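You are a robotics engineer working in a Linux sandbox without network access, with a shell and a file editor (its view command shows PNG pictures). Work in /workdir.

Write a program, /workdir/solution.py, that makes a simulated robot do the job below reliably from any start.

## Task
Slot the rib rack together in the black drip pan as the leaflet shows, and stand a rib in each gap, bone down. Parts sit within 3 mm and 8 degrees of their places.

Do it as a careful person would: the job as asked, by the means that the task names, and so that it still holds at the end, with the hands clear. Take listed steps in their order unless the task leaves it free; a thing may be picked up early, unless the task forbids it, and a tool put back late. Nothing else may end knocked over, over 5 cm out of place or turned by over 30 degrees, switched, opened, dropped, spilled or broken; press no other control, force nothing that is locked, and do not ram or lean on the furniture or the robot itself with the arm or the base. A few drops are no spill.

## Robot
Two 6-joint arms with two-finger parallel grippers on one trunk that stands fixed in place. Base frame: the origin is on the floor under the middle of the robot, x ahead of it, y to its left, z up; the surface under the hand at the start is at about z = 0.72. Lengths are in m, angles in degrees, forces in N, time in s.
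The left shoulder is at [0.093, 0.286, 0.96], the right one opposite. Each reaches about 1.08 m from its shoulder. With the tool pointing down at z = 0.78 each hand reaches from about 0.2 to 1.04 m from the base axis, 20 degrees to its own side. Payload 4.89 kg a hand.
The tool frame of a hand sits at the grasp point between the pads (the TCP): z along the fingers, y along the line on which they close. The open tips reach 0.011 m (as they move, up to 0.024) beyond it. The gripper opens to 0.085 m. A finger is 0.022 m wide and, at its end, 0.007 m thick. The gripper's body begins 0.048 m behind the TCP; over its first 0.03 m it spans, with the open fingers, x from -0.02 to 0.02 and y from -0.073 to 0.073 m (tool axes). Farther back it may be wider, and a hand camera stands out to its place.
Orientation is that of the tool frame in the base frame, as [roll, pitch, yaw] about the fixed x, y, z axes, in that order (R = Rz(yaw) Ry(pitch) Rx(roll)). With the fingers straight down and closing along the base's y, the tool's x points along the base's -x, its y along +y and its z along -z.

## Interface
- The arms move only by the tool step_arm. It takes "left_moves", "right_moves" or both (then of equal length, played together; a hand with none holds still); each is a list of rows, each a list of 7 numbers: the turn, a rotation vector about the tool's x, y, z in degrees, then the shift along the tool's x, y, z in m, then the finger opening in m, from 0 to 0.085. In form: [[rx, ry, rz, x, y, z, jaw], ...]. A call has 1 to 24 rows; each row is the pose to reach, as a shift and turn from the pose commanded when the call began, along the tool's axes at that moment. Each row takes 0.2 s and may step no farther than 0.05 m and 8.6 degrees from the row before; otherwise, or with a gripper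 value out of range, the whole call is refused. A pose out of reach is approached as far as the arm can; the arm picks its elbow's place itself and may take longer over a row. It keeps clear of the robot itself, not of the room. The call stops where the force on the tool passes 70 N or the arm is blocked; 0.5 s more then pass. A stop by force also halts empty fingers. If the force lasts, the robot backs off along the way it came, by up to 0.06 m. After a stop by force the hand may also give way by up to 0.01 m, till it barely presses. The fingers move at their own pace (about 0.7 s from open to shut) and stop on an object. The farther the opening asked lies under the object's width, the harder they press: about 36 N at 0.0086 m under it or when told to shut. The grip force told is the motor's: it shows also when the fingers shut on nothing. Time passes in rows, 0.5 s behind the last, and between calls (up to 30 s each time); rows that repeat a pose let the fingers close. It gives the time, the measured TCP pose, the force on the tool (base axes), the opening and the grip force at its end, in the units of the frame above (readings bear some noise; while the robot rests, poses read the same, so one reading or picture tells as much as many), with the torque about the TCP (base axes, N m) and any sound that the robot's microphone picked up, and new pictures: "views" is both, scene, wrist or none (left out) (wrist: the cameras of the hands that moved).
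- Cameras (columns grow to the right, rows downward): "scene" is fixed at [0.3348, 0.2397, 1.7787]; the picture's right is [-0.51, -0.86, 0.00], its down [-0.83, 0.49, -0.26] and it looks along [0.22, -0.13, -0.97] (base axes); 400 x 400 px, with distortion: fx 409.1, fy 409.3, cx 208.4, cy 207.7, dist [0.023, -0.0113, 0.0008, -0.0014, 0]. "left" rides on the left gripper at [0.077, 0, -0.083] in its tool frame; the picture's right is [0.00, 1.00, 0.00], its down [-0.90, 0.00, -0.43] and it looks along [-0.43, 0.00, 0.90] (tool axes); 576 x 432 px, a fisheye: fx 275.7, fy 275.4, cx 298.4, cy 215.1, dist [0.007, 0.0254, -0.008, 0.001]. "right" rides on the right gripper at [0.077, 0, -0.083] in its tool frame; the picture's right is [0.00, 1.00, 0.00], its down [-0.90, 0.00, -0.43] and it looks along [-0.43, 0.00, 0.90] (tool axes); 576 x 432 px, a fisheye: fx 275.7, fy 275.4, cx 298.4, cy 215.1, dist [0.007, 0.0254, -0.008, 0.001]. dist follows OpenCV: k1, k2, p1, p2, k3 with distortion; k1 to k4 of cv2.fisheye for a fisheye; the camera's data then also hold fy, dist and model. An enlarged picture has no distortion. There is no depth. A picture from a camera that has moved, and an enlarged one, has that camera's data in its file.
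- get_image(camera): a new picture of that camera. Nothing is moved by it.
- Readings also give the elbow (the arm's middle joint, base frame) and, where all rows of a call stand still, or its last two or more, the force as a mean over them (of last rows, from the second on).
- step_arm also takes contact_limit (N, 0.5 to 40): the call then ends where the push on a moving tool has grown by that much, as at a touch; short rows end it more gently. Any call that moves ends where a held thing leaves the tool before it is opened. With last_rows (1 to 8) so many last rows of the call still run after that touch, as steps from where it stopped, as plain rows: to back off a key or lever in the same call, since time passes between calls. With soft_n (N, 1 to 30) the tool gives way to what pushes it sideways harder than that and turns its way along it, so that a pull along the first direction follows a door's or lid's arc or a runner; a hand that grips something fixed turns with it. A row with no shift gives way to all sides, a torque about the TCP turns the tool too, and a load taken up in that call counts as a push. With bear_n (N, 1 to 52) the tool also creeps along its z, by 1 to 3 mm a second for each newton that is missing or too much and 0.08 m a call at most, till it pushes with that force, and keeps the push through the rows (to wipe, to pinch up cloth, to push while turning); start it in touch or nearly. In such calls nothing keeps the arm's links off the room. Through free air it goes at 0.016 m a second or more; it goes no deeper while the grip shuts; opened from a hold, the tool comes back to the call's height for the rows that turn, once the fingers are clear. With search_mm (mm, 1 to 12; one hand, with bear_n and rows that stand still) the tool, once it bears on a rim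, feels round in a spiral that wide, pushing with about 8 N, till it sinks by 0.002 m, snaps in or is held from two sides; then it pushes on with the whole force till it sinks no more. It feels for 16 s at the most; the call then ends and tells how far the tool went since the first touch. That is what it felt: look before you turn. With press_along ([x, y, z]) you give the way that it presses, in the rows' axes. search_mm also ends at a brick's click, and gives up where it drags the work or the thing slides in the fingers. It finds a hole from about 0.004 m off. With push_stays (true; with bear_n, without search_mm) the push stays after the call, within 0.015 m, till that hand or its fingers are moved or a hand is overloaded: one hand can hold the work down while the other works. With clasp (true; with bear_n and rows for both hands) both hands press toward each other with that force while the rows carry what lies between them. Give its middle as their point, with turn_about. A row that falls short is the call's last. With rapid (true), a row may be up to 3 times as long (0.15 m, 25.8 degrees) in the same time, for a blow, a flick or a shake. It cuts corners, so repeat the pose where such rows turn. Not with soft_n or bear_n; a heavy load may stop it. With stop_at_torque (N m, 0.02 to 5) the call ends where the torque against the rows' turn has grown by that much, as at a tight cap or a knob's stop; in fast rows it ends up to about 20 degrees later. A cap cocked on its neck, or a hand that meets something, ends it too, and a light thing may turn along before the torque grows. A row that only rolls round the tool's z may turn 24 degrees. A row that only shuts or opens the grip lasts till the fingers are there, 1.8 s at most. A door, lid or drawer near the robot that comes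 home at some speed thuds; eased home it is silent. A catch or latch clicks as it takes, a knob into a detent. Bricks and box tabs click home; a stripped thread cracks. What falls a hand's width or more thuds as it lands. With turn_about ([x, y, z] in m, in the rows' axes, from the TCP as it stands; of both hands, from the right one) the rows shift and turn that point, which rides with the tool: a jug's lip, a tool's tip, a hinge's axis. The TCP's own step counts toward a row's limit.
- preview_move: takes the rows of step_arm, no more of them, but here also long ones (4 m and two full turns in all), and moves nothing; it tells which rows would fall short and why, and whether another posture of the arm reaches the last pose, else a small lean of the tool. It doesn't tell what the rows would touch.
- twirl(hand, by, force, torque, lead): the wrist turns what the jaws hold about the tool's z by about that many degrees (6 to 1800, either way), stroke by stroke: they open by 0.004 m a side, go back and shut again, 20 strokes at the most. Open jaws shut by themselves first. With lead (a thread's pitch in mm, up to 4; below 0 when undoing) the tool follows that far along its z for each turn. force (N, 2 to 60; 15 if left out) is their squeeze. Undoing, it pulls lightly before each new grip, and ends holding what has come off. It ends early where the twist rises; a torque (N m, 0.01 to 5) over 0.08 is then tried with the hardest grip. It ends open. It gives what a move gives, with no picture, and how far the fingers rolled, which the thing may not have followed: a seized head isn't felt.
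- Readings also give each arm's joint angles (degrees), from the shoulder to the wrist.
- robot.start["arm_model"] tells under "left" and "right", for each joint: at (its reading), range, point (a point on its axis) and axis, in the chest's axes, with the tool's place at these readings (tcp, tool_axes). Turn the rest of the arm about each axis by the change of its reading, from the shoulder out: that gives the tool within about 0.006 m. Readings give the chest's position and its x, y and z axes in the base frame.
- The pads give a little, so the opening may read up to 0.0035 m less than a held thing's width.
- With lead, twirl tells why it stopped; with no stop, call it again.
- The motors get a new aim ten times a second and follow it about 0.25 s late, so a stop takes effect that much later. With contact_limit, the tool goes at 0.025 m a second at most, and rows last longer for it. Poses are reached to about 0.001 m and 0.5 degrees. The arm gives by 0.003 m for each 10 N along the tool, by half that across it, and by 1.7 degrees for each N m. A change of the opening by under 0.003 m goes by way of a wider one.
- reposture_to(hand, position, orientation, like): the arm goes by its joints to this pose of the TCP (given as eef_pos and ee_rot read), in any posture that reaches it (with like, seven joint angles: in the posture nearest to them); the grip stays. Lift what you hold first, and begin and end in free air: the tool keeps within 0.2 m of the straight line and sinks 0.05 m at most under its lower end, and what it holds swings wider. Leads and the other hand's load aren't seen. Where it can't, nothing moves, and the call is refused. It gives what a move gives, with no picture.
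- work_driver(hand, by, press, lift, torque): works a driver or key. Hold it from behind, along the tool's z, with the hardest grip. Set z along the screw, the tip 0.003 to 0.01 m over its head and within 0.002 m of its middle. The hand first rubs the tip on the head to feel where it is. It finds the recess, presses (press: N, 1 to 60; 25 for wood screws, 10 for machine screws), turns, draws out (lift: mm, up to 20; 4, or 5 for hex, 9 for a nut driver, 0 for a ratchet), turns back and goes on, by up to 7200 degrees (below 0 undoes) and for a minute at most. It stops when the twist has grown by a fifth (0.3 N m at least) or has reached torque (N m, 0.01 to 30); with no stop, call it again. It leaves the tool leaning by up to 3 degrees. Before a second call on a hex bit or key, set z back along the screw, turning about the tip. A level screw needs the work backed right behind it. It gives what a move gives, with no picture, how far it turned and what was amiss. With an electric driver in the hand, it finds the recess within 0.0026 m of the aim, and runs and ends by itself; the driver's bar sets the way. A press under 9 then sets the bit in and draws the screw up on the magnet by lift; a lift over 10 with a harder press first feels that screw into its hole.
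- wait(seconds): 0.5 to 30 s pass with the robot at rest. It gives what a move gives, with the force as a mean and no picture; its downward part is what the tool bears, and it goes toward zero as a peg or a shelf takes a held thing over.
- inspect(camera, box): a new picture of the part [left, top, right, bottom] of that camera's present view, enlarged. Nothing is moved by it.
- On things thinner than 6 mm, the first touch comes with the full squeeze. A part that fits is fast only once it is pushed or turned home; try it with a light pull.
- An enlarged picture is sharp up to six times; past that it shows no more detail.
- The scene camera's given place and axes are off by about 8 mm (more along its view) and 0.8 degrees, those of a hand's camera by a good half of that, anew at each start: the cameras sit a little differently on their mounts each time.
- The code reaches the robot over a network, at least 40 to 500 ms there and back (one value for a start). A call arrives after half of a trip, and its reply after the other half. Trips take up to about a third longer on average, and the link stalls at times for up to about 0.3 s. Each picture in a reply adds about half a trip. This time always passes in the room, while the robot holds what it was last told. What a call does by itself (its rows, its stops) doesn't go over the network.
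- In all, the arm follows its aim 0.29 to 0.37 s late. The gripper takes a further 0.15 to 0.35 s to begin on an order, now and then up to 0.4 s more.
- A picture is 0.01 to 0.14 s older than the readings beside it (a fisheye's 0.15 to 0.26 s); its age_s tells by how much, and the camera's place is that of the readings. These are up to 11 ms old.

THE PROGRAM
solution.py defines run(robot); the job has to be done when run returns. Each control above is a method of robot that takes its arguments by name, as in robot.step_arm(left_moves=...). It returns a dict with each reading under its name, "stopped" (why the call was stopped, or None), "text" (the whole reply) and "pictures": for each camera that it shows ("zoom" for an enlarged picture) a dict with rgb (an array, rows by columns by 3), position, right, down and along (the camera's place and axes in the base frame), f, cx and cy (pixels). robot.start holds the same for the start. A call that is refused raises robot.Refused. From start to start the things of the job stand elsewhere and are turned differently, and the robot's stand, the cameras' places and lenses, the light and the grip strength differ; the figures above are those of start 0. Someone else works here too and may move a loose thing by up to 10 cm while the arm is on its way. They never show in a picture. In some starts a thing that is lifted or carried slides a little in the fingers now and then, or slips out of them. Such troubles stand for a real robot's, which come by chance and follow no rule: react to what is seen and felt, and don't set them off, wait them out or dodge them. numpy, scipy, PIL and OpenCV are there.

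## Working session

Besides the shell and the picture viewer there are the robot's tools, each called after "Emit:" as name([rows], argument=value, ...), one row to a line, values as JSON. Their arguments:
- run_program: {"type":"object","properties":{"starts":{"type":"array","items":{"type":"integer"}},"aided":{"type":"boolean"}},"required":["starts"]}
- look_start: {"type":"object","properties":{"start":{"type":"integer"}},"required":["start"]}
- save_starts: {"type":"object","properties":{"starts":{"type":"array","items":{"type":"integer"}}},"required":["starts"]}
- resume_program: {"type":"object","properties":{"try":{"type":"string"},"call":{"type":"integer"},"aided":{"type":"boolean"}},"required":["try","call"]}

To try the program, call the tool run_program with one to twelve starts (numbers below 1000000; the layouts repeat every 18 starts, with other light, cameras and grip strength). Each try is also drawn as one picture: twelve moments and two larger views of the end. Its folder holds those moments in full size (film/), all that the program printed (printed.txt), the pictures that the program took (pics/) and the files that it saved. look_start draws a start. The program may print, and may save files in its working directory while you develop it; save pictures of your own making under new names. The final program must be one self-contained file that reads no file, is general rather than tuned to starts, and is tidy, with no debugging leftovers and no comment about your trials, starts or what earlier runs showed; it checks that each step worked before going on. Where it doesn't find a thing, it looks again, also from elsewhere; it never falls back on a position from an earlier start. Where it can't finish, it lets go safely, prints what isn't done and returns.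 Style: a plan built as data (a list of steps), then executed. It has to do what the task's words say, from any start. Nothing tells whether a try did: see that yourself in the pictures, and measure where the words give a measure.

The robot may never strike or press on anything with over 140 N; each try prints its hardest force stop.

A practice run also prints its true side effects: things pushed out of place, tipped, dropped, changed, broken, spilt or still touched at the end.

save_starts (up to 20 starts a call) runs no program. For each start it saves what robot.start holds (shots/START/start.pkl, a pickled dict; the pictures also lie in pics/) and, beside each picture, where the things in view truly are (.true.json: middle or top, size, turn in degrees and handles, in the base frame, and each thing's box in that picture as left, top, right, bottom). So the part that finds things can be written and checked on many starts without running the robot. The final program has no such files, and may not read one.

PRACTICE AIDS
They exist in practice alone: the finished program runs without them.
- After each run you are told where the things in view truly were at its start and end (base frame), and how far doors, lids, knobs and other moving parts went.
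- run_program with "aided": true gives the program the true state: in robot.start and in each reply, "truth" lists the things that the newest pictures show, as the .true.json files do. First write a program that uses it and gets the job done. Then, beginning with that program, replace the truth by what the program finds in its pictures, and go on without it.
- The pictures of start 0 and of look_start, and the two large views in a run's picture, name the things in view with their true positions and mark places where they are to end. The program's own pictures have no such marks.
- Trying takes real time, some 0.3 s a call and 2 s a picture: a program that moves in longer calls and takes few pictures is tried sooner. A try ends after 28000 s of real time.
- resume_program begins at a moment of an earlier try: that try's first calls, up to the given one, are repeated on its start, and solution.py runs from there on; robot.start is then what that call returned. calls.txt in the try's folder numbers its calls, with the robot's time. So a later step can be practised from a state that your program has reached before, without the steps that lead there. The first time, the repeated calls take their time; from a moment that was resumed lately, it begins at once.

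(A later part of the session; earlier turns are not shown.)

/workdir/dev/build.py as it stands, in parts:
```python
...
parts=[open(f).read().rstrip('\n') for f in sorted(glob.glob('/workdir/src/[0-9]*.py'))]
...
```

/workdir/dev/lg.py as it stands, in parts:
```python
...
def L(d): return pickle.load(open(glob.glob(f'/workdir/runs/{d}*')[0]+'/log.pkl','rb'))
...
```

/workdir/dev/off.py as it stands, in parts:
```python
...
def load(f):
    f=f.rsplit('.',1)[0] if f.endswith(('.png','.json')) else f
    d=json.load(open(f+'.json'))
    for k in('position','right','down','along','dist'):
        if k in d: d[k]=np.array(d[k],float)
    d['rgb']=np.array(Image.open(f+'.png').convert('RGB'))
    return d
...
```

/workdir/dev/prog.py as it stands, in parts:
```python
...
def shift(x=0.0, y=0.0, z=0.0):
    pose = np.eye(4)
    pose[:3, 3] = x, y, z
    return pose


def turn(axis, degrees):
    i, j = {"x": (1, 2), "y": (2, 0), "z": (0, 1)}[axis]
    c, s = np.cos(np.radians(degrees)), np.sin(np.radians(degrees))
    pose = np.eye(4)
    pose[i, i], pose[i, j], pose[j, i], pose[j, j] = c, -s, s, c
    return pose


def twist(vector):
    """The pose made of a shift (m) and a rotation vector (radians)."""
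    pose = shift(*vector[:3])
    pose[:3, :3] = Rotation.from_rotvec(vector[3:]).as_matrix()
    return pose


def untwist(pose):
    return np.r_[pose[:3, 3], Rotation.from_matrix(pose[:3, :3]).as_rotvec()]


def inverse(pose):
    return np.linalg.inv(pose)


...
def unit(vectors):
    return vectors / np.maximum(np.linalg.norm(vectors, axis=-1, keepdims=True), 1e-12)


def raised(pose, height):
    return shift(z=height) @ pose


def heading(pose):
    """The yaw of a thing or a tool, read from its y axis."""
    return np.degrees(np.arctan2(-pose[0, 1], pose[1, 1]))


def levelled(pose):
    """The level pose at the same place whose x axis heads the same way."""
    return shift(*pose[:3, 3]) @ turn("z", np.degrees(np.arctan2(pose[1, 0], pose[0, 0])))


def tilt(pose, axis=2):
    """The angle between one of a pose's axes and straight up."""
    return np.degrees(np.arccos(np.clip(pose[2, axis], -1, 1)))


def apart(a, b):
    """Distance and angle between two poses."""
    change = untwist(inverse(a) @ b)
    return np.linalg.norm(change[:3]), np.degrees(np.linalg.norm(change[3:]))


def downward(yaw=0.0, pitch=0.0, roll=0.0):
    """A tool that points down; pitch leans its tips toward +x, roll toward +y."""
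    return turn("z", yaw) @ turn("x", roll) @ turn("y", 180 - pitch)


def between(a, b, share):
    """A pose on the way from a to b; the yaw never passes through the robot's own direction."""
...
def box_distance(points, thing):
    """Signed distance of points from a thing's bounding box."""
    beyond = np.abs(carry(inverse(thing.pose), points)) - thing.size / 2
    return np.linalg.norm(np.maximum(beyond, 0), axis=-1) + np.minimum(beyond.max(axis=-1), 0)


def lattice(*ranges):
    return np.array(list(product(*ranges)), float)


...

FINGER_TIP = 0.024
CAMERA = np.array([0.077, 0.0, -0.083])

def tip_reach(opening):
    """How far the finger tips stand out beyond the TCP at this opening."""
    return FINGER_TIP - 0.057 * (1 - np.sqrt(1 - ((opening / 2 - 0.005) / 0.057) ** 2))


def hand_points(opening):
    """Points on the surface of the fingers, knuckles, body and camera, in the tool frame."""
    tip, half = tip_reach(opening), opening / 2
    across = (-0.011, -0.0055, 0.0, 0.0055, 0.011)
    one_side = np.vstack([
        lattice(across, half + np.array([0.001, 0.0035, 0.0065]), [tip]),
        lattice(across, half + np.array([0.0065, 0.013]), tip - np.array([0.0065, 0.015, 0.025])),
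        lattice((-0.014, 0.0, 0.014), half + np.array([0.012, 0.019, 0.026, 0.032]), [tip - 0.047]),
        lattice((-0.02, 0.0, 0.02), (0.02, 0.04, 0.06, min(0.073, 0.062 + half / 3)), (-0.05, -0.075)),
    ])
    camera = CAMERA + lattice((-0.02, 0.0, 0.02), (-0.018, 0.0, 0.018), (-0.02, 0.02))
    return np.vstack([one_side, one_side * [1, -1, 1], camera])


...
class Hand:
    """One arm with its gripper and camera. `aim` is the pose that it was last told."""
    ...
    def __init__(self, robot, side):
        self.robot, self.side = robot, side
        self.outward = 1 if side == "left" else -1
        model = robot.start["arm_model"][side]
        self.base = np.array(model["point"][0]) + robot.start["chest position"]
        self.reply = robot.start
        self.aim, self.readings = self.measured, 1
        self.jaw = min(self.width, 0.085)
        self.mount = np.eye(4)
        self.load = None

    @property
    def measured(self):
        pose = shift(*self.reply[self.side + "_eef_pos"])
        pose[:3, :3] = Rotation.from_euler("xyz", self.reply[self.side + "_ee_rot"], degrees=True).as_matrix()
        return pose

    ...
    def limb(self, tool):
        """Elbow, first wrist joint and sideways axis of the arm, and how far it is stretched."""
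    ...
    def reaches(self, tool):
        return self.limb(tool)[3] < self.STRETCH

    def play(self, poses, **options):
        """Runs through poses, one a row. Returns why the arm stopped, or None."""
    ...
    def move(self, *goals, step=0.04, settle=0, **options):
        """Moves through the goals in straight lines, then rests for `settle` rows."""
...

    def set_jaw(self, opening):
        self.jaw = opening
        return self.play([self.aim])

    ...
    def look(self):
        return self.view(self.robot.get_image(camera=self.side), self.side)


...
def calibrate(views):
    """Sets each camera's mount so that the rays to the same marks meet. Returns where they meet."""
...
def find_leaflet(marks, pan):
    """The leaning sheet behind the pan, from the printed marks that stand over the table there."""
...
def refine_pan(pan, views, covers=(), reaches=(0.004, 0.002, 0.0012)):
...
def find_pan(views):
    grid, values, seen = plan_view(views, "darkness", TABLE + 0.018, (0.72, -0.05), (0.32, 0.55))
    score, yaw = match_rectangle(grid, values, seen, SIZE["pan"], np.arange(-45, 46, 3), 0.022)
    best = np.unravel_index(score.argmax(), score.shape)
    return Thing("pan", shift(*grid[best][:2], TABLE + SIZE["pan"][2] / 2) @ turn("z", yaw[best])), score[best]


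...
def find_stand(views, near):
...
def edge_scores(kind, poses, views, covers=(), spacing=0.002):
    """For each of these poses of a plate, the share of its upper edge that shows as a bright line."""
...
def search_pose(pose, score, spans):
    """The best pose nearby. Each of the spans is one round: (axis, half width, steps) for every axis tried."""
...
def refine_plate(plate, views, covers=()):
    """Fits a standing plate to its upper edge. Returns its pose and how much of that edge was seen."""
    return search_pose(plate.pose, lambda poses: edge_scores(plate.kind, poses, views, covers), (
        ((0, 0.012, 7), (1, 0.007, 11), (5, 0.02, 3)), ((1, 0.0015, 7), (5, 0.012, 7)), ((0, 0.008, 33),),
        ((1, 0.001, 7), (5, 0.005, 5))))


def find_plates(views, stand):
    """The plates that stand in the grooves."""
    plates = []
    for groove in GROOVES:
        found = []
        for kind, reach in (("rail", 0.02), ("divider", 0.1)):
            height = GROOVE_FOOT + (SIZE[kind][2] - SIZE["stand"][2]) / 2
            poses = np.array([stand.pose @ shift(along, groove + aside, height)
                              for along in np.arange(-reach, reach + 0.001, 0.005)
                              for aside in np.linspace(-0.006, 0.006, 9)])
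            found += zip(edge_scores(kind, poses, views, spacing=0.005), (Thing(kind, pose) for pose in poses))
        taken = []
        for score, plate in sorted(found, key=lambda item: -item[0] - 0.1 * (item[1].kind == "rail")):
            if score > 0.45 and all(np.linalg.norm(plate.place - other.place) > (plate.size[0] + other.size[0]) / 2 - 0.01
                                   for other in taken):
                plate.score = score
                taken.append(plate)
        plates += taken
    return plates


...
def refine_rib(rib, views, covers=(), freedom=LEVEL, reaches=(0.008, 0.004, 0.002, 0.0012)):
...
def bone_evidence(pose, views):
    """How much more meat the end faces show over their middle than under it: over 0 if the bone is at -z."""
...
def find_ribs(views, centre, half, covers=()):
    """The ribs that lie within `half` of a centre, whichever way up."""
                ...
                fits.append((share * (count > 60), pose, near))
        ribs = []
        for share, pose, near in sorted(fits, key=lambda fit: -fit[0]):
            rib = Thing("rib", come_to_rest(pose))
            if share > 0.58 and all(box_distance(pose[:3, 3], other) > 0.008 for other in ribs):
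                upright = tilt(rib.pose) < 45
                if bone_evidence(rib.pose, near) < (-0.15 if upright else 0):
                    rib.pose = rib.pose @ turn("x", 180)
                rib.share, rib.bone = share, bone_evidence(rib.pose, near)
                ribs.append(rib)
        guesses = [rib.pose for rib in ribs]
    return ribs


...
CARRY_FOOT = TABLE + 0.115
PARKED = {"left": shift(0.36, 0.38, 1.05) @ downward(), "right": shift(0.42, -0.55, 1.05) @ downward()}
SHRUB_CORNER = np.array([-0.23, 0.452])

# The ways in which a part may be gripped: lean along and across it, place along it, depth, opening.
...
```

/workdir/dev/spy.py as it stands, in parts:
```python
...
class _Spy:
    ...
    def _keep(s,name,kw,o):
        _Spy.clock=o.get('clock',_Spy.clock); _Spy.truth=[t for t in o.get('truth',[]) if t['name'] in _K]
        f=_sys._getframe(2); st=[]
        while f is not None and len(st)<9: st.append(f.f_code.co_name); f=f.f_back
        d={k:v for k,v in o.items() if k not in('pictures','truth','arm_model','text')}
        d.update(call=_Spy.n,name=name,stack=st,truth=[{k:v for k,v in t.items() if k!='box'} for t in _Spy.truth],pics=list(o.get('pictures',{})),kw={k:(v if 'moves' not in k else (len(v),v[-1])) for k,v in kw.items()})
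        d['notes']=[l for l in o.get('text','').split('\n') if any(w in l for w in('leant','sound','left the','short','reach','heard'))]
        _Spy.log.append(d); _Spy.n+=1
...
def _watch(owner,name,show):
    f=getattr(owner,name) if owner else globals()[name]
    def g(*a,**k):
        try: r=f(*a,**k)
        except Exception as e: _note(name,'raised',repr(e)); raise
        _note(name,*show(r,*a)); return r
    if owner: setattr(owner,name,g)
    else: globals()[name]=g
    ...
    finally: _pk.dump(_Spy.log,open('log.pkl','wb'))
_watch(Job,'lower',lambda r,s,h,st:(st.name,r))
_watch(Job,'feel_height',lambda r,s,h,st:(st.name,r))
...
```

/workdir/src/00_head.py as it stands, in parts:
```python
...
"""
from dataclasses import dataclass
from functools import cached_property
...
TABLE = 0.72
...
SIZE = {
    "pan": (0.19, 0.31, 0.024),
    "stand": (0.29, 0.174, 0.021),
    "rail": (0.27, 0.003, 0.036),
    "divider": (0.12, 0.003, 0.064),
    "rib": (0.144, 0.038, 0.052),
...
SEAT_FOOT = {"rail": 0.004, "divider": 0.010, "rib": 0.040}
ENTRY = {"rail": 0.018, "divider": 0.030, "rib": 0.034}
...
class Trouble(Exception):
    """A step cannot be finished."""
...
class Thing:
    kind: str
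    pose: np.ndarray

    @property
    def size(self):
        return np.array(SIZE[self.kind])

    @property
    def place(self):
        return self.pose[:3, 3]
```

```bash
cd /workdir; python3 - <<'E'
p='/workdir/src/43_plates.py'; s=open(p).read()
s=s.replace("                plate.score = score\n","")
s=s.replace('''    return search_pose(plate.pose, lambda poses: edge_scores(plate.kind, poses, views, covers), (
        ((0, 0.012, 7), (1, 0.007, 11), (5, 0.02, 3)), ((1, 0.0015, 7), (5, 0.012, 7)), ((0, 0.008, 33),),
        ((1, 0.001, 7), (5, 0.005, 5))))''','''    rounds = (((0, 0.012, 5), (1, 0.007, 11), (5, 0.02, 3)), ((1, 0.0015, 7), (5, 0.012, 7)), ((0, 0.03, 121),),
              ((1, 0.001, 7), (5, 0.005, 5)))
    return search_pose(plate.pose, lambda poses: edge_scores(plate.kind, poses, views, covers), rounds)''')
s=s.replace('for kind, reach in (("rail", 0.02), ("divider", 0.1)):','for kind, reach in (("rail", 0.01), ("divider", 0.1)):')
open(p,'w').write(s)
p='/workdir/src/44_ribs.py'; s=open(p).read()
s=s.replace("                rib.share, rib.bone = share, bone_evidence(rib.pose, near)\n","")
open(p,'w').write(s)

p='/workdir/src/30_arm.py'; s=open(p).read()
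s=s.replace('''    return np.vstack([one_side, one_side * [1, -1, 1], camera])''','''    flange = lattice((-0.03, 0.03), (-0.03, 0.03), (-0.11, -0.15))
    return np.vstack([one_side, one_side * [1, -1, 1], camera, flange])''')
s=s.replace('''        self.load = None

''','''        self.load = self.held = None

''')
s=s.replace('''    def set_jaw(self, opening):''','''    def feel_round(self, width):
        """Bears down lightly and feels round in a spiral till the held part sinks."""
        down = [float(part) for part in -self.aim[2, :3]]
        self.play([self.aim] * 2, bear_n=8, search_mm=width, press_along=down)
        self.aim, self.readings = self.measured, 0

    def set_jaw(self, opening):''')
open(p,'w').write(s)
E
cat > src/50_moves.py <<'E'
# ---------------------------------------------------------------- getting about

CARRY_FOOT = TABLE + 0.115
PARKED = {"left": shift(0.36, 0.38, 1.05) @ downward(), "right": shift(0.42, -0.55, 1.05) @ downward()}
SHRUB_CORNER = np.array([-0.23, 0.452])


def clearance(tool, opening, things):
    """The least distance of a hand from the things and the table."""
    points = carry(tool, hand_points(opening))
    near = [thing for thing in things if box_distance(tool[:3, 3], thing) < 0.2]
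    return min([box_distance(points, thing).min() for thing in near] + [points[:, 2].min() - TABLE])


class Mover:
    """Moves the hands about the table, clear of the shrub, the leaflet and each other."""

    def __init__(self, robot):
        self.hands = {side: Hand(robot, side) for side in ("right", "left")}
        self.shrub = self.leaflet = None

    def other(self, hand):
        return self.hands["left" if hand.side == "right" else "right"]

    def room(self, hand, tool):
        """Free space between an arm and the shrub at the table's left end."""
        if self.shrub is None:
            return 1.0
        elbow, joint, side, _ = hand.limb(tool)
        share = np.linspace(0, 1, 15)[:, None]
        points = np.vstack([elbow + share * (joint - elbow) - 0.007 * side, joint + 0.02 * side, tool[:3, 3]])
        radius = np.r_[0.062 - 0.016 * share[:, 0] ** 2, 0.043, 0.075]
        short = self.shrub - points[:, :2]
        return (np.linalg.norm(np.maximum(short, 0), axis=1) + np.minimum(short.max(axis=1), 0) - radius).min()

    def allows(self, hand, tool):
        return hand.reaches(tool) and self.room(hand, tool) > 0

    def within_reach(self, hand, tool):
        """The nearest pose with the same orientation that the arm can take with room to spare."""
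        home = unit((hand.base - tool[:3, 3]) * [1, 1, 0])
        tall = [self.leaflet] if self.leaflet else []
        for distance, way in product(np.arange(0, 0.4, 0.02), (home, [0, -1, 0], [-1, 0, 0])):
            moved = shift(*(distance * np.array(way))) @ tool
            if (hand.limb(moved)[3] < hand.STRETCH - 0.01 and self.room(hand, moved) > 0.02
                    and clearance(moved, 0.085, tall) > 0.03):
                return moved
        return PARKED[hand.side]

    def route(self, hand, goal):
        """Poses that lead to the goal by the shortest of a few ways that keep off the shrub and the leaflet."""
        start, escape = hand.aim, []
        if self.room(hand, start) < -0.004:
            start = self.within_reach(hand, start)
            escape = [start]

        def margins(pose):
            sheet = clearance(pose, hand.jaw, [self.leaflet]) if self.leaflet else 1.0
            return np.array([self.room(hand, pose), sheet, hand.STRETCH + 0.03 - hand.limb(pose)[3]])

        wanted = np.minimum(np.minimum(margins(start), margins(goal)), 0.025) - 0.002
        asides = [shift(0, -0.1), shift(-0.08, -0.16), shift(-0.12, 0)]
        ways = [[]] + [[aside @ end] for aside in asides for end in (goal, start)]
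        ways += [[one @ start, other @ goal] for one, other in product(asides, asides)]

        def shortfall(vias):
            path = [start, *vias, goal]
            poses = [between(a, b, share) for a, b in zip(path, path[1:]) for share in np.linspace(0.08, 1, 12)]
            return max(max((wanted - margins(pose)).max() for pose in poses), 0)

        best = next((vias for vias in ways if shortfall(vias) == 0), None)
        return [*escape, *(min(ways, key=shortfall) if best is None else best), goal]

    def go(self, hand, goal, settle=0):
        """Goes to a pose in the free air over the table; after a stop, once more from a little higher."""
        for _ in range(2):
            if not hand.move(*self.route(hand, goal), settle=settle):
                return
            if hand.load and not hand.holds(hand.load):
                return
            hand.move(raised(hand.aim, 0.03))
        raise Trouble(f"the {hand.side} hand's way is blocked")

    def travel(self, hand, goal, settle=2):
        self.park(self.other(hand))
        self.go(hand, goal, settle)

    def park(self, hand):
        if not hand.parked:
            self.go(hand, PARKED[hand.side])

    def nearer_hand(self, point):
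        tool = shift(point[0], point[1], TABLE + 0.2) @ downward()
        return min(self.hands.values(),
                   key=lambda hand: apart(self.within_reach(hand, tool), tool)[0] + 0.03 * hand.parked)

    def view_from(self, hand, point, distance, yaw=0, pitch=0, roll=0):
        """A picture of a point, taken from that distance or from as near as the arm can."""
        tool = downward(yaw, pitch, roll)
        tool[:3, 3] = point - tool[:3, :3] @ (distance * unit(np.array([-0.25, 0, 0.97])) + CAMERA)
        tool[2, 3] = max(tool[2, 3], TABLE + (0.25 if hand.load else 0.16))
        if not hand.load:
            hand.jaw = 0.085
        self.travel(hand, self.within_reach(hand, tool))
        return hand.look()
E
cat > src/55_looking.py <<'E'
# ---------------------------------------------------------------- looking round

# Each hand's first views: the spot (ahead, outward), its distance, and the hand's yaw, pitch and roll.
SURVEY = ((-0.02, 0.02, 0.33, 0, 0, 0), (0.03, 0.09, 0.25, -80, 0, 0), (0.08, 0.04, 0.38, -35, 30, 0),
          (-0.08, -0.06, 0.25, 0, 0, 24), (0.0, -0.08, 0.38, 70, 0, 0), (-0.04, 0.1, 0.28, 10, 10, -22))
# The leans from which a spot is studied, three at a time.
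GLANCES = ((0, 0, 0), (0, 28, 14), (0, 8, -22), (50, 10, 0), (-50, 10, 0), (0, 30, -12), (20, 0, 20), (0, 18, 0),
           (-30, 0, -14))
# Spots around the pan from which the whole table is seen.
SPOTS = ((0.0, -0.28), (0.16, -0.25), (0.12, 0.0), (-0.12, -0.05), (0.0, 0.22))


class Watcher(Mover):
    """Knows where the things are. `stock` holds the plates in the stand, `rack` those that are fitted."""

    def __init__(self, robot):
        super().__init__(robot)
        self.first_views = [hand.view(robot.start, side) for side, hand in self.hands.items()]
        self.pan = self.stand = None
        self.stock, self.ribs, self.rack = [], [], []

    def seat(self, step):
        height = SEAT_FOOT[step.part] + (SIZE[step.part][2] - SIZE["pan"][2]) / 2
        return self.pan.pose @ shift(step.across, step.along, height) @ turn("z", 90 * (step.part == "rail"))

    def things(self, but=None):
        fitted = [Thing(step.part, self.seat(step)) for step in self.rack]
        known = [self.pan, self.stand, self.leaflet, *self.stock, *self.ribs, *fitted]
        return [thing for thing in known if thing and thing is not but]

    def covers(self, but=None):
        """The things that may hide another's outline."""
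        loads = [Thing(hand.load.kind, hand.measured @ inverse(hand.held)) for hand in self.hands.values() if hand.load]
        return [thing for thing in self.things(but) + loads if thing.kind in ("rail", "divider", "rib")]

    def study(self, point, round_number=0, distance=0.26, hand=None):
        """Three views of a spot; each round takes them from other sides."""
        hand = hand or self.nearer_hand(point)
        first = 3 * (round_number % 3)
        return [self.view_from(hand, np.array(point), distance, *lean) for lean in GLANCES[first:first + 3]]

    def survey(self, _step):
        self.pan, score = find_pan(self.first_views)
        for y in (-0.1, -0.3, 0.05):
            if score < 0.35:
                self.pan, score = find_pan(self.study((0.68, y, TABLE), 0, 0.4, self.hands["right"]))
        if score < 0.35:
            raise Trouble("the pan is not to be seen")
        self.shrub = self.pan.place[:2] + SHRUB_CORNER
        views = []
        for nearer in (0.0, 0.04):
            for side, middle in (("right", -0.14), ("left", 0.02)):
                hand = self.hands[side]
                for ahead, out, distance, yaw, pitch, roll in SURVEY:
                    spot = self.pan.place + (ahead - nearer, middle + out * hand.outward, 0)
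                    views.append(self.view_from(hand, spot, distance + nearer, yaw * hand.outward, pitch, roll))
            marks = calibrate(views)
            if len(marks) > 400:
                break
        else:
            raise Trouble("the cameras do not agree with each other")
        self.leaflet = find_leaflet(marks, self.pan)
        self.locate_pan(views)
        self.ribs = find_ribs(views, self.pan.place + (0.03, -0.08, 0), (0.3, 0.45))
        self.stand = find_stand(views[-6:], self.pan.place + (0, 0.25, 0))[0]
        self.locate_plates(0)

    def locate_pan(self, views, hand=None):
        for round_number in range(4):
            if round_number or not views:
                views = self.study(self.pan.place, round_number, 0.33, hand)
            pan, score = find_pan(views)
            pan.pose, share, count = refine_pan(pan, views, self.covers(), (0.008, 0.004, 0.002, 0.0012))
            if score > 0.3 and share > 0.55 and count > 100:
                self.pan = pan
                return
        raise Trouble("the pan is not to be seen")

    def check_pan(self, view):
        """Follows the pan if it has crept, and finds it anew if it has been moved."""
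        pose, share, count = refine_pan(self.pan, [view], [self.stand, *self.covers()])
        if share > 0.6 and count > 50 and apart(self.pan.pose, pose)[0] < 0.003:
            self.pan.pose = between(self.pan.pose, pose, 0.4 * share ** 2)
        else:
            self.locate_pan([], view.hand)

    def locate_plates(self, round_number):
        hand = self.nearer_hand(self.stand.place)
        yaw, pitch, roll = GLANCES[round_number % len(GLANCES)]
        views = [self.view_from(hand, carry(self.stand.pose, spot), 0.25, yaw, pitch + more, roll)
                 for spot, more in (((-0.02, -0.04, 0.02), 0), ((0.03, 0.04, 0.03), 20), ((-0.04, 0.05, 0.03), 0))]
        stand, share = find_stand(views, self.stand.place)
        if share > 0.4:
            self.stand = stand
        self.stock = find_plates(views, self.stand) if share > 0.4 else []

    def locate_ribs(self, point, round_number=0):
        """Finds anew the ribs that lie around a point."""
        views = self.study((point[0], point[1], TABLE + 0.04), round_number)
        kept = [rib for rib in self.ribs if np.abs(rib.place - point)[:2].max() > 0.13]
        plates = [thing for thing in self.covers() if thing.kind != "rib"]
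        found = find_ribs(views, point, (0.2, 0.2), plates)
        self.ribs = found + [rib for rib in kept if all(box_distance(rib.place, new) > 0.008 for new in found)]

    def confirm(self, thing, views):
        """Fits a thing where it is thought to be. Returns how far off that was, or None if it is not there."""
        if thing.kind == "rib":
            pose, share, count = refine_rib(thing, views, self.covers(thing))
            seen = share > 0.62 and count > 30
        else:
            pose, share = refine_plate(thing, views)
            seen = share > 0.45
        if not seen:
            return None
        off, thing.pose = apart(thing.pose, pose)[0], pose
        return off
E
cat > src/57_grips.py <<'E'
# ---------------------------------------------------------------- choosing a grip

# The ways in which a part may be gripped: lean along and across it, place along it, depth, opening.
GRIPS = {
    "rail": dict(pitch=(0, 12, -12, 24), roll=(0,), offset=(0, 0.015, -0.015, 0.03, -0.03), depth=(0.018, 0.014),
                 opening=(0.018,)),
    "divider": dict(pitch=(0, 15, 30, 38, 45), roll=(0,), offset=(0, -0.012, -0.024), depth=(0.028, 0.022),
                    opening=(0.02,)),
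    "rib": dict(pitch=(0, 15, -15, 28, -28), roll=(0, 8, -8), offset=(0, 0.02, -0.02), depth=(0.016,),
                opening=(0.06, 0.052, 0.046)),
    "far rib": dict(pitch=(0, 15, -15, 28, -28), roll=(0, 10, -10, 18, -18, 25, -25), offset=(0, 0.02, -0.02),
                    depth=(0.032, 0.026), opening=(0.07, 0.06, 0.052)),
}


@dataclass
class Grip:
    """`local` is the tool in the thing's frame; `reverse` says that the thing is set down end for end."""

    hand: Hand
    local: np.ndarray
    opening: float
    reverse: bool
    cost: float


def grip_pose(size, pitch, roll, offset, depth):
    """The tool in a thing's frame, with its lowest finger corner `depth` under the thing's top."""
    lean = downward(0, pitch, roll)
    tips = carry(lean, lattice((-0.011, 0.011), (-size[1] / 2, size[1] / 2), [tip_reach(size[1])]))
    return shift(offset - 0.012 * lean[0, 2], -0.012 * lean[1, 2], size[2] / 2 - depth - tips[:, 2].min()) @ lean


def half_height(thing, pose=None):
    return np.abs((thing.pose if pose is None else pose)[2, :3]) @ thing.size / 2


def lift_to_carry(thing, pose=None):
    """How far a thing has to rise to pass over everything on the table."""
    height = (thing.pose if pose is None else pose)[2, 3]
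    return max(CARRY_FOOT - height + half_height(thing, pose), 0.05)


def choose_grip(mover, thing, goal, others, ways=None):
    """The plainest grip with which an arm can both take the thing and set it down at the goal, or None."""
    ways = GRIPS[ways or thing.kind]
    options = sorted(((pitch / 25) ** 2 + abs(roll) / 7 + abs(offset) / 0.015 + (ways["depth"][0] - depth) / 0.006
                      + (ways["opening"][0] - opening) / 0.012 + 0.1 * (pitch < 0), pitch, roll, offset, depth, opening)
                     for pitch, roll, offset, depth, opening in product(*ways.values()))
    rises, best = (lift_to_carry(thing), lift_to_carry(thing, goal)), None
    for cost, pitch, roll, offset, depth, opening in options:
        if best and cost >= best.cost:
            break
        plain = grip_pose(thing.size, pitch, roll, offset, depth)
        for hand, half_turn, reverse in product(mover.hands.values(), (0, 180), (False, True)):
            local = turn("z", half_turn) @ plain
            take, put = thing.pose @ local, goal @ turn("z", 180 * reverse) @ local
            poses = [take, put, raised(take, rises[0]), raised(put, rises[1])]
            if max(abs(heading(take)), abs(heading(put))) > 125 or not all(mover.allows(hand, p) for p in poses):
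                continue
            room = min(mover.room(hand, pose) for pose in poses)
            gap = min(clearance(take, opening, others), clearance(put, thing.size[1] + 0.004, others) + 0.003)
            total = (cost + max(0.02 - room, 0) / 0.015 + max(0.004 - gap, 0) / 0.001 + 3 * (gap < 0)
                     + (abs(heading(take)) + abs(heading(put))) / 400 + 0.3 * hand.parked)
            if best is None or total < best.cost:
                best = Grip(hand, local, opening, reverse, total)
    return best


def squared(found, planned):
    """The planned hold of a thing, moved and leaned in the pads' plane to where the tool was found."""
    error = untwist(inverse(planned) @ found)
    return planned @ twist(error * [1, 0, 1, 0, 1, 0])
E
python3 - <<'E'
p='/workdir/src/30_arm.py'; s=open(p).read()
s=s.replace('''FINGER_TIP = 0.024
''','''PARKED = {"left": shift(0.36, 0.38, 1.05) @ downward(), "right": shift(0.42, -0.55, 1.05) @ downward()}
FINGER_TIP = 0.024
''')
s=s.replace('''    @property
    def force(self):
        return np.array(self.reply[self.side + "_force"])
''','''    @property
    def force(self):
        return np.array(self.reply[self.side + "_force"])

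    @property
    def parked(self):
        return apart(self.aim, PARKED[self.side])[0] < 0.02

    def holds(self, thing):
        """Whether the fingers stand as far apart as the thing is wide between them."""
        width = thing.size[np.abs(self.held[:3, 1]).argmax()]
        return abs(self.width - width) < (0.0018 if width < 0.01 else 0.007)
''')
open(p,'w').write(s)
p='/workdir/src/50_moves.py'; s=open(p).read()
s=s.replace('''PARKED = {"left": shift(0.36, 0.38, 1.05) @ downward(), "right": shift(0.42, -0.55, 1.05) @ downward()}
''','')
open(p,'w').write(s)
E
cat > src/60_handling.py <<'E'
# ---------------------------------------------------------------- taking and setting down

class Dropped(Exception):
    """A part has left the fingers on the way, over this place."""

    def __init__(self, place):
        super().__init__()
        self.place = place


class Handler(Watcher):
    """Takes, carries and sets down the parts. A hand's `held` is its tool in the frame of its `load`."""

    def forget(self, thing):
        self.stock = [other for other in self.stock if other is not thing]
        self.ribs = [other for other in self.ribs if other is not thing]

    def take(self, thing, grip):
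        """Looks at the thing from ever nearer, grips it and lifts it. Returns whether it is in the hand."""
        hand, views = grip.hand, []
        over = raised(thing.pose @ grip.local, lift_to_carry(thing) - 0.02)
        hand.jaw = max(grip.opening, 0.05)
        for pose in [self.within_reach(hand, shift(y=-0.09) @ over)] * (thing.kind != "rib") + [over]:
            self.travel(hand, pose)
            views.append(hand.look())
        off = self.confirm(thing, views)
        if off is not None and off < 0.012:
            hand.jaw = grip.opening
            hand.move(raised(thing.pose @ grip.local, 0.04), settle=2)
            off = self.confirm(thing, views + [hand.look()])
            if off is not None and off < 0.004 and self.close_on(hand, thing, grip):
                return True
            hand.move(raised(hand.aim, over[2, 3] - hand.aim[2, 3]))
        if off is None:
            self.forget(thing)
        return False

    def close_on(self, hand, thing, grip):
        tool = thing.pose @ grip.local
        hand.move(raised(tool, 0.034))
        if hand.move(tool, step=0.005, contact_limit=6):
            return False
        hand.held = grip.local
        hand.set_jaw(max(thing.size[1] - 0.012, 0))
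        if not hand.holds(thing):
            hand.set_jaw(grip.opening)
            return False
        # The pads centre the thing and square it to themselves; along them it stays where it was.
        hand.held = turn("z", 180 * grip.reverse) @ squared(inverse(thing.pose) @ hand.measured, grip.local)
        hand.load, rise = thing, lift_to_carry(thing)
        thing.pose = thing.pose @ turn("z", 180 * grip.reverse)
        self.forget(thing)
        hand.move(raised(hand.aim, 0.02), step=0.01)
        self.carry(hand, raised(tool, rise))
        return True

    def check_hold(self, hand):
        if not hand.holds(hand.load):
            hand.load = None
            raise Dropped(hand.measured[:3, 3])

    def carry(self, hand, goal, settle=0):
        self.check_hold(hand)
        self.travel(hand, goal, settle)
        self.check_hold(hand)

    def follow_slide(self, hand, view):
        """Notes how a rib has slid between the pads."""
        rib = Thing("rib", hand.measured @ inverse(hand.held))
        pose, share, count = refine_rib(rib, [view], (), (0.01, 0, 0.01, 0, 0.08, 0), (0.012, 0.006, 0.003, 0.0015))
        if share > 0.6 and count > 30:
            hand.held = inverse(pose) @ hand.measured

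    def lower(self, hand, step, width):
        """Brings the held part over its seat and lowers it. Returns how far over the seat the hand stands."""
        part = hand.load
        self.carry(hand, raised(self.seat(step) @ hand.held, lift_to_carry(part, self.seat(step))), settle=2)
        view = hand.look()
        if part.kind == "rib":
            self.follow_slide(hand, view)
        self.check_pan(view)
        goal = self.seat(step) @ hand.held
        self.carry(hand, raised(goal, lift_to_carry(part, self.seat(step))))
        self.carry(hand, raised(goal, ENTRY[part.kind] + 0.018))
        hand.move(raised(goal, -0.002), step=0.003, contact_limit=5)
        short, sank = hand.measured[2, 3] - goal[2, 3], 1.0
        while part.kind != "rib" and short > 0.0025 and sank > 0.002 and hand.holds(part):
            hand.feel_round(width)
            short, sank = hand.measured[2, 3] - goal[2, 3], short - hand.measured[2, 3] + goal[2, 3]
        return short

    def let_go(self, hand):
        width, hand.load = hand.load.size[np.abs(hand.held[:3, 1]).argmax()], None
        hand.set_jaw(width + (0.006 if width > 0.01 else 0.009))
        hand.move(raised(hand.aim, 0.036), step=0.012)

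    def set_down(self, hand, place):
        """Lowers the held thing onto this place and lets go."""
        thing, goal = hand.load, place @ hand.held
        self.carry(hand, raised(goal, lift_to_carry(thing, place)))
        self.carry(hand, raised(goal, 0.03))
        hand.move(raised(goal, -0.012), step=0.004, contact_limit=5)
        self.let_go(hand)
        hand.move(raised(hand.aim, 0.05))
        thing.pose = place

    def feel_height(self, hand, step):
        """Presses lightly on a plate. Returns how far its top stands over where it belongs, or None."""
        seat, size = self.seat(step), SIZE[step.part]
        choices = [seat @ turn("z", half) @ grip_pose(size, pitch, 0, 0.014 * (step.part == "rail"), 0)
                   for pitch in (0, 15, 30) for half in (0, 180)]
        tool = min(choices, key=lambda pose: (abs(heading(pose) - heading(hand.aim)) > 60) + (not hand.reaches(pose)))
        hand.jaw = 0.0
        hand.move(raised(hand.aim, 0.012), raised(tool, max(hand.aim[2, 3] - tool[2, 3], 0.03)), settle=2)
        touched = hand.move(raised(tool, -0.005), step=0.003, contact_limit=6)
        height = hand.measured[2, 3] - tool[2, 3]
        hand.move(raised(tool, 0.085))
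        return height if touched else None

    def slide_nearer(self, plate):
        """Pushes a divider along its groove to the stand's near end."""
        way = carry(inverse(self.stand.pose), plate.place)[0] + 0.08
        others = self.things()
        for pitch, yaw, beyond, hand in product((28, 38, 48), (90, 65, 45), (0.08, 0.09), self.hands.values()):
            tool = plate.pose @ shift(beyond, 0, -0.002) @ downward(yaw - 180, -pitch) @ shift(z=-FINGER_TIP)
            end = shift(*(-(way + beyond - 0.07) * plate.pose[:3, 0])) @ tool
            if (all(self.allows(hand, raised(pose, rise)) for pose in (tool, end) for rise in (0, 0.08))
                    and clearance(tool, 0, others) > 0.004):
                break
        else:
            raise Trouble("no arm reaches a divider")
        hand.jaw = 0.0
        self.travel(hand, raised(tool, 0.08))
        hand.move(raised(tool, 0.045))
        if not hand.move(tool, step=0.005, contact_limit=6):
            hand.move(end, step=0.005, contact_limit=6)
        back = shift(*(0.006 * plate.pose[:3, 0])) @ hand.aim
        hand.move(back, raised(back, 0.08))
E
cat > src/65_job.py <<'E'
# ---------------------------------------------------------------- the steps

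TRIES = 10


class Job(Handler):
    def __init__(self, robot):
        super().__init__(robot)
        self.free_spots = []

    def fit_plate(self, step):
        plate = None
        for attempt in range(TRIES):
            plate = plate or self.next_plate(step, attempt)
            if plate is None:
                continue
            grip = choose_grip(self, plate, self.seat(step), self.things(but=plate))
            in_stand = plate in self.stock
            try:
                if grip and self.take(plate, grip):
                    height = self.insert(grip.hand, step)
                    if height is not None and abs(height) < 0.0015:
                        self.rack.append(step)
                        return
                    plate = None if height is None else Thing(step.part, raised(self.seat(step), height))
                elif in_stand:
                    plate = None
            except Dropped:
                plate = None
                self.view_drop()
        raise Trouble(f"a {step.part} could not be fitted")

    def view_drop(self):
        for point in (self.stand.place, self.pan.place + (0, 0.1, 0)):
            self.study(point, 0)
            self.study(point, 1)

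    def next_plate(self, step, attempt):
        """The plate of this kind that is next in the stand and within reach, or None if that needs another try."""
        plates = [plate for plate in self.stock if plate.kind == step.part]
        if plates:
            plate = min(plates, key=lambda plate: carry(inverse(self.stand.pose), plate.place) @ (0.1, 1, 0))
            if choose_grip(self, plate, self.seat(step), self.things(but=plate)):
                return plate
            self.slide_nearer(plate)
        self.locate_plates(0 if plates else attempt)
        return None

    def insert(self, hand, step):
        """Slots the held plate in and lets go. Returns how far its top then stands over where it belongs."""
        for width in (5, 8, 11):
            if self.lower(hand, step, width) < ENTRY[step.part] - 0.004:
                self.let_go(hand)
                return self.feel_height(hand, step)
            self.carry(hand, raised(hand.aim, 0.06))
            self.locate_pan([], hand)
        raise Trouble(f"a {step.part} does not go in")

    def rib_in(self, step):
        """The rib that stands upright in this step's gap, or None."""
        for rib in self.ribs:
            along, across, over = np.abs(carry(inverse(self.seat(step)), rib.place))
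            if along < 0.05 and across < 0.02 and over < 0.008 and tilt(rib.pose) < 10:
                return rib
        return None

    def sits_well(self, rib, step, play):
        distance, angle = apart(levelled(rib.pose), self.seat(step))
        return np.linalg.norm((rib.place - self.seat(step)[:3, 3])[:2]) < play and min(angle, 180 - angle) < 4

    def stand_rib(self, step):
        for attempt in range(TRIES):
            rib = self.rib_in(step)
            if rib and self.sits_well(rib, step, 0.0018 + 0.0001 * attempt):
                return
            try:
                self.bring_rib(rib or self.next_rib(step, attempt), step, attempt)
            except Dropped as drop:
                self.locate_ribs(drop.place)
        raise Trouble("a rib could not be stood in its gap")

    def next_rib(self, step, attempt):
        """The loose rib that is easiest to take; if none is known, one more spot of the table is searched."""
        standing = [self.rib_in(other) for other in PLAN if other.part == "rib"]
        loose = [rib for rib in self.ribs if rib not in standing]
        if not loose:
            self.locate_ribs(self.pan.place + (*SPOTS[attempt % len(SPOTS)], 0), attempt // len(SPOTS))
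            return None

        def effort(rib):
            grip = tilt(rib.pose) < 10 and choose_grip(self, rib, self.seat(step), self.things(but=rib))
            return grip.cost if grip else 50 + tilt(rib.pose)

        return min(loose, key=effort)

    def bring_rib(self, rib, step, attempt):
        if rib is None:
            return
        place, others = rib.pose, self.things(but=rib)
        if tilt(place) > 10:
            self.locate_ribs(rib.place, attempt)
            return
        grip = choose_grip(self, rib, self.seat(step), others)
        if grip is None or grip.cost > 12:
            self.fetch_nearer(rib, others)
        elif self.take(rib, grip):
            if place[2, 3] < TABLE + 0.04:
                self.free_spots.append(place)
            self.lower(grip.hand, step, 0)
            self.let_go(grip.hand)
            self.check_rib(grip.hand, step)
        elif rib not in self.ribs:
            self.locate_ribs(rib.place, attempt)

    def fetch_nearer(self, rib, others):
        """Moves a rib that cannot be taken straight to its gap to a spot from which an earlier one was."""
        plans = [(choose_grip(self, rib, spot, others, "far rib"), spot) for spot in self.free_spots
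                 if all(box_distance(spot[:3, 3], other) > 0.03 for other in others if other.kind == "rib")]
        plans = [plan for plan in plans if plan[0]]
        if not plans:
            raise Trouble("no arm reaches a rib")
        grip, spot = min(plans, key=lambda plan: plan[0].cost)
        if self.take(rib, grip):
            self.set_down(grip.hand, spot)
            self.locate_ribs(spot[:3, 3])
        elif rib not in self.ribs:
            self.locate_ribs(rib.place)

    def check_rib(self, hand, step):
        """Looks at the rib that was just set down, and at its neighbours."""
        hand.jaw = 0.085
        hand.move(raised(hand.aim, 0.06), settle=2)
        view, rib = hand.look(), Thing("rib", self.seat(step))
        self.ribs.append(rib)
        self.check_pan(view)
        if self.confirm(rib, [view]) is None:
            self.locate_ribs(rib.place)

    def inspect(self, _step):
        """Looks over the ribs once more, and sets right any that a later one has nudged."""
        gaps = [step for step in PLAN if step.part == "rib"]
        views = self.study(self.pan.place + (0, 0, 0.05), 0, 0.25)
        self.locate_pan(views)
        for step in gaps:
            rib = self.rib_in(step)
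            if rib is None or self.confirm(rib, views) is None:
                self.locate_ribs(self.seat(step)[:3, 3], 1)
        for step in gaps:
            rib = self.rib_in(step)
            if rib is None or not self.sits_well(rib, step, 0.0022):
                self.stand_rib(step)

    def withdraw(self, _step=None):
        """Puts back what a hand still holds, and parks the hands."""
        for hand in sorted(self.hands.values(), key=lambda hand: hand.parked):
            if hand.load:
                with suppress(Dropped):
                    self.set_down(hand, hand.load.pose)
            hand.jaw = 0.085 if hand.aim[2, 3] > CARRY_FOOT + 0.03 else hand.jaw
            hand.move(raised(hand.aim, max(CARRY_FOOT + 0.06 - hand.aim[2, 3], 0)))
            self.park(hand)
E
cat > src/70_plan.py <<'E'
# ---------------------------------------------------------------- the plan

@dataclass(frozen=True)
class Step:
    """One step of the job: the method of Job that does it, and the part with its place in the pan."""

    name: str
    action: str
    part: str = ""
    across: float = 0.0
    along: float = 0.0


PLAN = [
    Step("finding the pan, the plates and the ribs", "survey"),
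    *[Step(f"rail {n} in its clips", "fit_plate", "rail", across=across)
      for n, across in enumerate((0.035, -0.035), 1)],
    *[Step(f"divider {n} across the rails", "fit_plate", "divider", along=along)
      for n, along in enumerate((0.11, 0.055, 0.0, -0.055, -0.11), 1)],
    *[Step(f"a rib in gap {n}", "stand_rib", "rib", along=along)
      for n, along in enumerate((0.0825, 0.0275, -0.0275, -0.0825), 1)],
    Step("the last look at the ribs", "inspect"),
    Step("hands clear", "withdraw"),
]


def run(robot):
    job = Job(robot)
    for number, step in enumerate(PLAN):
        try:
            getattr(job, step.action)(step)
        except (Trouble, robot.Refused) as reason:
            print(f"Stopped: {reason}. Not done: {'; '.join(left.name for left in PLAN[number:])}.")
            with suppress(Trouble, robot.Refused):
                job.withdraw()
            return
E
rm src/60_job.py; sed -i 's/^from dataclasses import dataclass/from contextlib import suppress\nfrom dataclasses import dataclass/' src/00_head.py
python3 - <<'E'
p='/workdir/dev/spy.py'; s=open(p).read()
s=s[:s.index("_watch(Job,'lower'")]
s+='''_watch(Handler,'lower',lambda r,s,h,st,w:(st.name,r))
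_watch(Handler,'feel_height',lambda r,s,h,st:(st.name,r))
_watch(Handler,'take',lambda r,s,t,g:(t.kind,g.hand.side,r,t.pose.copy(),g.cost,g.local.copy()))
_watch(Handler,'slide_nearer',lambda r,s,t:(t.pose.copy(),))
_watch(Handler,'set_down',lambda r,s,h,p:(p.copy(),))
_watch(Watcher,'confirm',lambda r,s,t,v:(t.kind,r,t.pose.copy()))
_watch(Watcher,'locate_pan',lambda r,s,*a:(s.pan.pose.copy(),))
_watch(Watcher,'check_pan',lambda r,s,*a:(s.pan.pose.copy(),))
_watch(Watcher,'locate_plates',lambda r,s,*a:(s.stand.pose.copy(),''.join(p.kind[0] for p in s.stock)))
_watch(Watcher,'locate_ribs',lambda r,s,*a:(len(s.ribs),[(*np.round(x.place,3).tolist(),round(tilt(x.pose))) for x in s.ribs]))
_watch(Watcher,'survey',lambda r,s,*a:(len(s.ribs),s.leaflet and s.leaflet.pose.copy()))
_watch(None,'calibrate',lambda r,v:(len(r),_pk.dump({x.hand.side:x.hand.mount for x in v},open('mount.pkl','wb'))))
'''
s=s.replace("len(st)<9","len(st)<14")
open(p,'w').write(s)
E
python3 dev/build.py spy && python3 -m pyflakes dev/prog.py 2>&1 | head
```

```text
1517 lines
python3.13: No module named pyflakes
```

Emit:
run_program(starts=[54], aided=true)

```text
start 54: the program ran to its end; ended at 624 s after 343 calls; force stops 0; side effects: none; picture: runs/016_start54/film.png
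truly, at the start (base frame, m): long slotted rail middle [0.68, 0.251, 0.746], turned 2.0 degrees; long slotted rail middle [0.678, 0.286, 0.746], turned 2.0 degrees; divider plate middle [0.601, 0.318, 0.76], turned 2.0 degrees; divider plate middle [0.753, 0.324, 0.76], turned 2.0 degrees; divider plate middle [0.6, 0.353, 0.76], turned 2.0 degrees; divider plate middle [0.752, 0.359, 0.76], turned 2.0 degrees; divider plate middle [0.598, 0.388, 0.76], turned 2.0 degrees; rubbed beef rib middle [0.6, -0.238, 0.75], turned -92.0 degrees; rubbed beef rib middle [0.67, -0.243, 0.75], turned -97.0 degrees; rubbed beef rib middle [0.74, -0.248, 0.75], turned -93.0 degrees; rubbed beef rib middle [0.809, -0.253, 0.75], turned -96.0 degrees; grooved plate stand middle [0.677, 0.321, 0.73], turned -88.0 degrees; white rib tray middle [0.705, -0.245, 0.727], turned -94.0 degrees; glaze cup middle [0.63, -0.396, 0.735], turned -90.0 degrees; black drip pan middle [0.71, 0.043, 0.732], turned -90.0 degrees; slaw cup middle [0.75, -0.396, 0.735], turned -90.0 degrees
truly, at the end (base frame, m): long slotted rail middle [0.737, 0.044, 0.742], turned 90.0 degrees; long slotted rail middle [0.667, 0.044, 0.742], turned -90.0 degrees; divider plate middle [0.702, 0.154, 0.762], turned 0.0 degrees; divider plate middle [0.702, 0.098, 0.762], turned 0.0 degrees; divider plate middle [0.702, 0.044, 0.762], turned 0.0 degrees; divider plate middle [0.702, -0.012, 0.762], turned 0.0 degrees; divider plate middle [0.702, -0.066, 0.762], turned 0.0 degrees; rubbed beef rib middle [0.704, 0.127, 0.786], turned 180.0 degrees; rubbed beef rib middle [0.704, 0.073, 0.786], turned 180.0 degrees; rubbed beef rib middle [0.703, 0.014, 0.786], turned 179.0 degrees; rubbed beef rib middle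 [0.702, -0.037, 0.786], turned -180.0 degrees; brown takeaway box left lid wing middle [0.577, -0.593, 0.721], turned to 0.0 degrees (shut 90.0, open 0.0); brown takeaway box left back ear middle [0.567, -0.705, 0.721], turned to 0.0 degrees (shut 90.0, open 0.0); glaze cup middle [0.63, -0.396, 0.735], turned -90.0 degrees; brown takeaway box lid middle [0.69, -0.596, 0.721], turned to 0.0 degrees (shut 90.0, open 0.0); brown takeaway box lid flap middle [0.69, -0.493, 0.721], turned to 0.0 degrees (shut 90.0, open 0.0)
truly, parts that move: brown takeaway box lid flap turns from 90 (shut) to 0 (open) degrees: 0 at the start, 0 to 0 on the way, 0 at the end; brown takeaway box left lid wing turns from 90 (shut) to 0 (open) degrees: 0 at the start, 0 to 0 on the way, 0 at the end; brown takeaway box left back ear turns from 90 (shut) to 0 (open) degrees: 0 at the start, 0 to 0 on the way, 0 at the end; brown takeaway box lid turns from 90 (shut) to 0 (open) degrees: 0 at the start, 0 to 0 on the way, 0 at the end
```

```bash
cd /workdir; python3 dev/lg.py 016_start54 | grep -v "confirm\|take" | cut -c1-170; python3 - <<'E'
import sys; sys.path.insert(0,'/workdir/dev')
from lg import *
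last=None
for e in L('016_start54'):
    for t in e.get('truth',[]):
        if 'pan' in t['name'] and (t['centre'],t['yaw'])!=last: last=(t['centre'],t['yaw']); print(e['call'],last,end=' ')
E
```

```text
26 47 calibrate 1204 None
26 47 locate_pan [0.7099 0.0431 0.732 ]
32 64 locate_plates [0.6765 0.3222 0.7305] rrddddd
32 64 survey 4 [0.9925 0.0372 0.8379]
45 83 check_pan [0.7099 0.0433 0.732 ]
49 106 lower rail 1 in its clips 0.0001
54 116 feel_height rail 1 in its clips -0.0004
73 144 locate_pan [0.7064 0.0433 0.732 ]
73 144 check_pan [0.7064 0.0433 0.732 ]
76 153 lower rail 2 in its clips 0.0002
81 161 feel_height rail 2 in its clips 0.0001
95 183 check_pan [0.7064 0.0437 0.732 ]
  !! 99 196.7 ['feel_round', 'lower', 'insert'] [] stopped in row 2 (right hand): it sank and bears again, or is held from two sides; the com
99 197 lower divider 1 across the rails -0.0002
104 206 feel_height divider 1 across the rails -0.0001
117 221 check_pan [0.7064 0.0442 0.732 ]
121 245 lower divider 2 across the rails -0.0005
126 256 feel_height divider 2 across the rails 0.0001
140 278 check_pan [0.7064 0.0444 0.732 ]
144 302 lower divider 3 across the rails -0.0002
149 312 feel_height divider 3 across the rails 0.0
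155 329 slide_nearer [0.7501 0.3586 0.76  ]
161 339 locate_plates [0.6769 0.3236 0.7305] dd
174 359 check_pan [0.706  0.0446 0.732 ]
  !! 178 369.3 ['feel_round', 'lower', 'insert'] [] stopped in row 2 (left hand): it sank and bears again, or is held from two sides; the comm
178 369 lower divider 4 across the rails 0.0002
183 379 feel_height divider 4 across the rails -0.0002
196 397 check_pan [0.7054 0.0446 0.732 ]
  !! 200 408.8 ['feel_round', 'lower', 'insert'] [] stopped in row 2 (left hand): it sank and bears again, or is held from two sides; the comm
200 409 lower divider 5 across the rails 0.0002
205 418 feel_height divider 5 across the rails -0.0001
216 436 check_pan [0.7048 0.0445 0.732 ]
219 442 lower a rib in gap 1 0.0004
223 447 check_pan [0.7041 0.0445 0.732 ]
234 458 check_pan [0.7038 0.0445 0.732 ]
237 465 lower a rib in gap 1 -0.0009
241 470 check_pan [0.7036 0.0445 0.732 ]
253 490 check_pan [0.7034 0.0446 0.732 ]
256 497 lower a rib in gap 2 -0.0006
260 502 check_pan [0.7034 0.0448 0.732 ]
271 522 check_pan [0.7031 0.0445 0.732 ]
274 528 lower a rib in gap 3 -0.0005
278 533 check_pan [0.7029 0.0446 0.732 ]
284 541 locate_ribs 4 [(0.809, -0.253, 0.749, 0), (0.703, 0.127, 0.786, 0), (0.704, 0.073, 0.786, 0), (0.702, 0.018, 0.786, 0)]
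295 558 check_pan [0.703  0.0448 0.732 ]
298 564 lower a rib in gap 4 -0.0013
302 569 check_pan [0.7029 0.0449 0.732 ]
308 576 locate_pan [0.7024 0.0451 0.732 ]
333 606 check_pan [0.7023 0.0451 0.732 ]
336 613 lower a rib in gap 2 0.0002
340 618 check_pan [0.7023 0.0452 0.732 ]
0 ([0.71, 0.043, 0.732], -90.0) 49 ([0.707, 0.043, 0.732], -90.0) 99 ([0.706, 0.044, 0.732], -90.0) 121 ([0.704, 0.046, 0.732], -90.0) 144 ([0.702, 0.044, 0.732], -90.0) 
```

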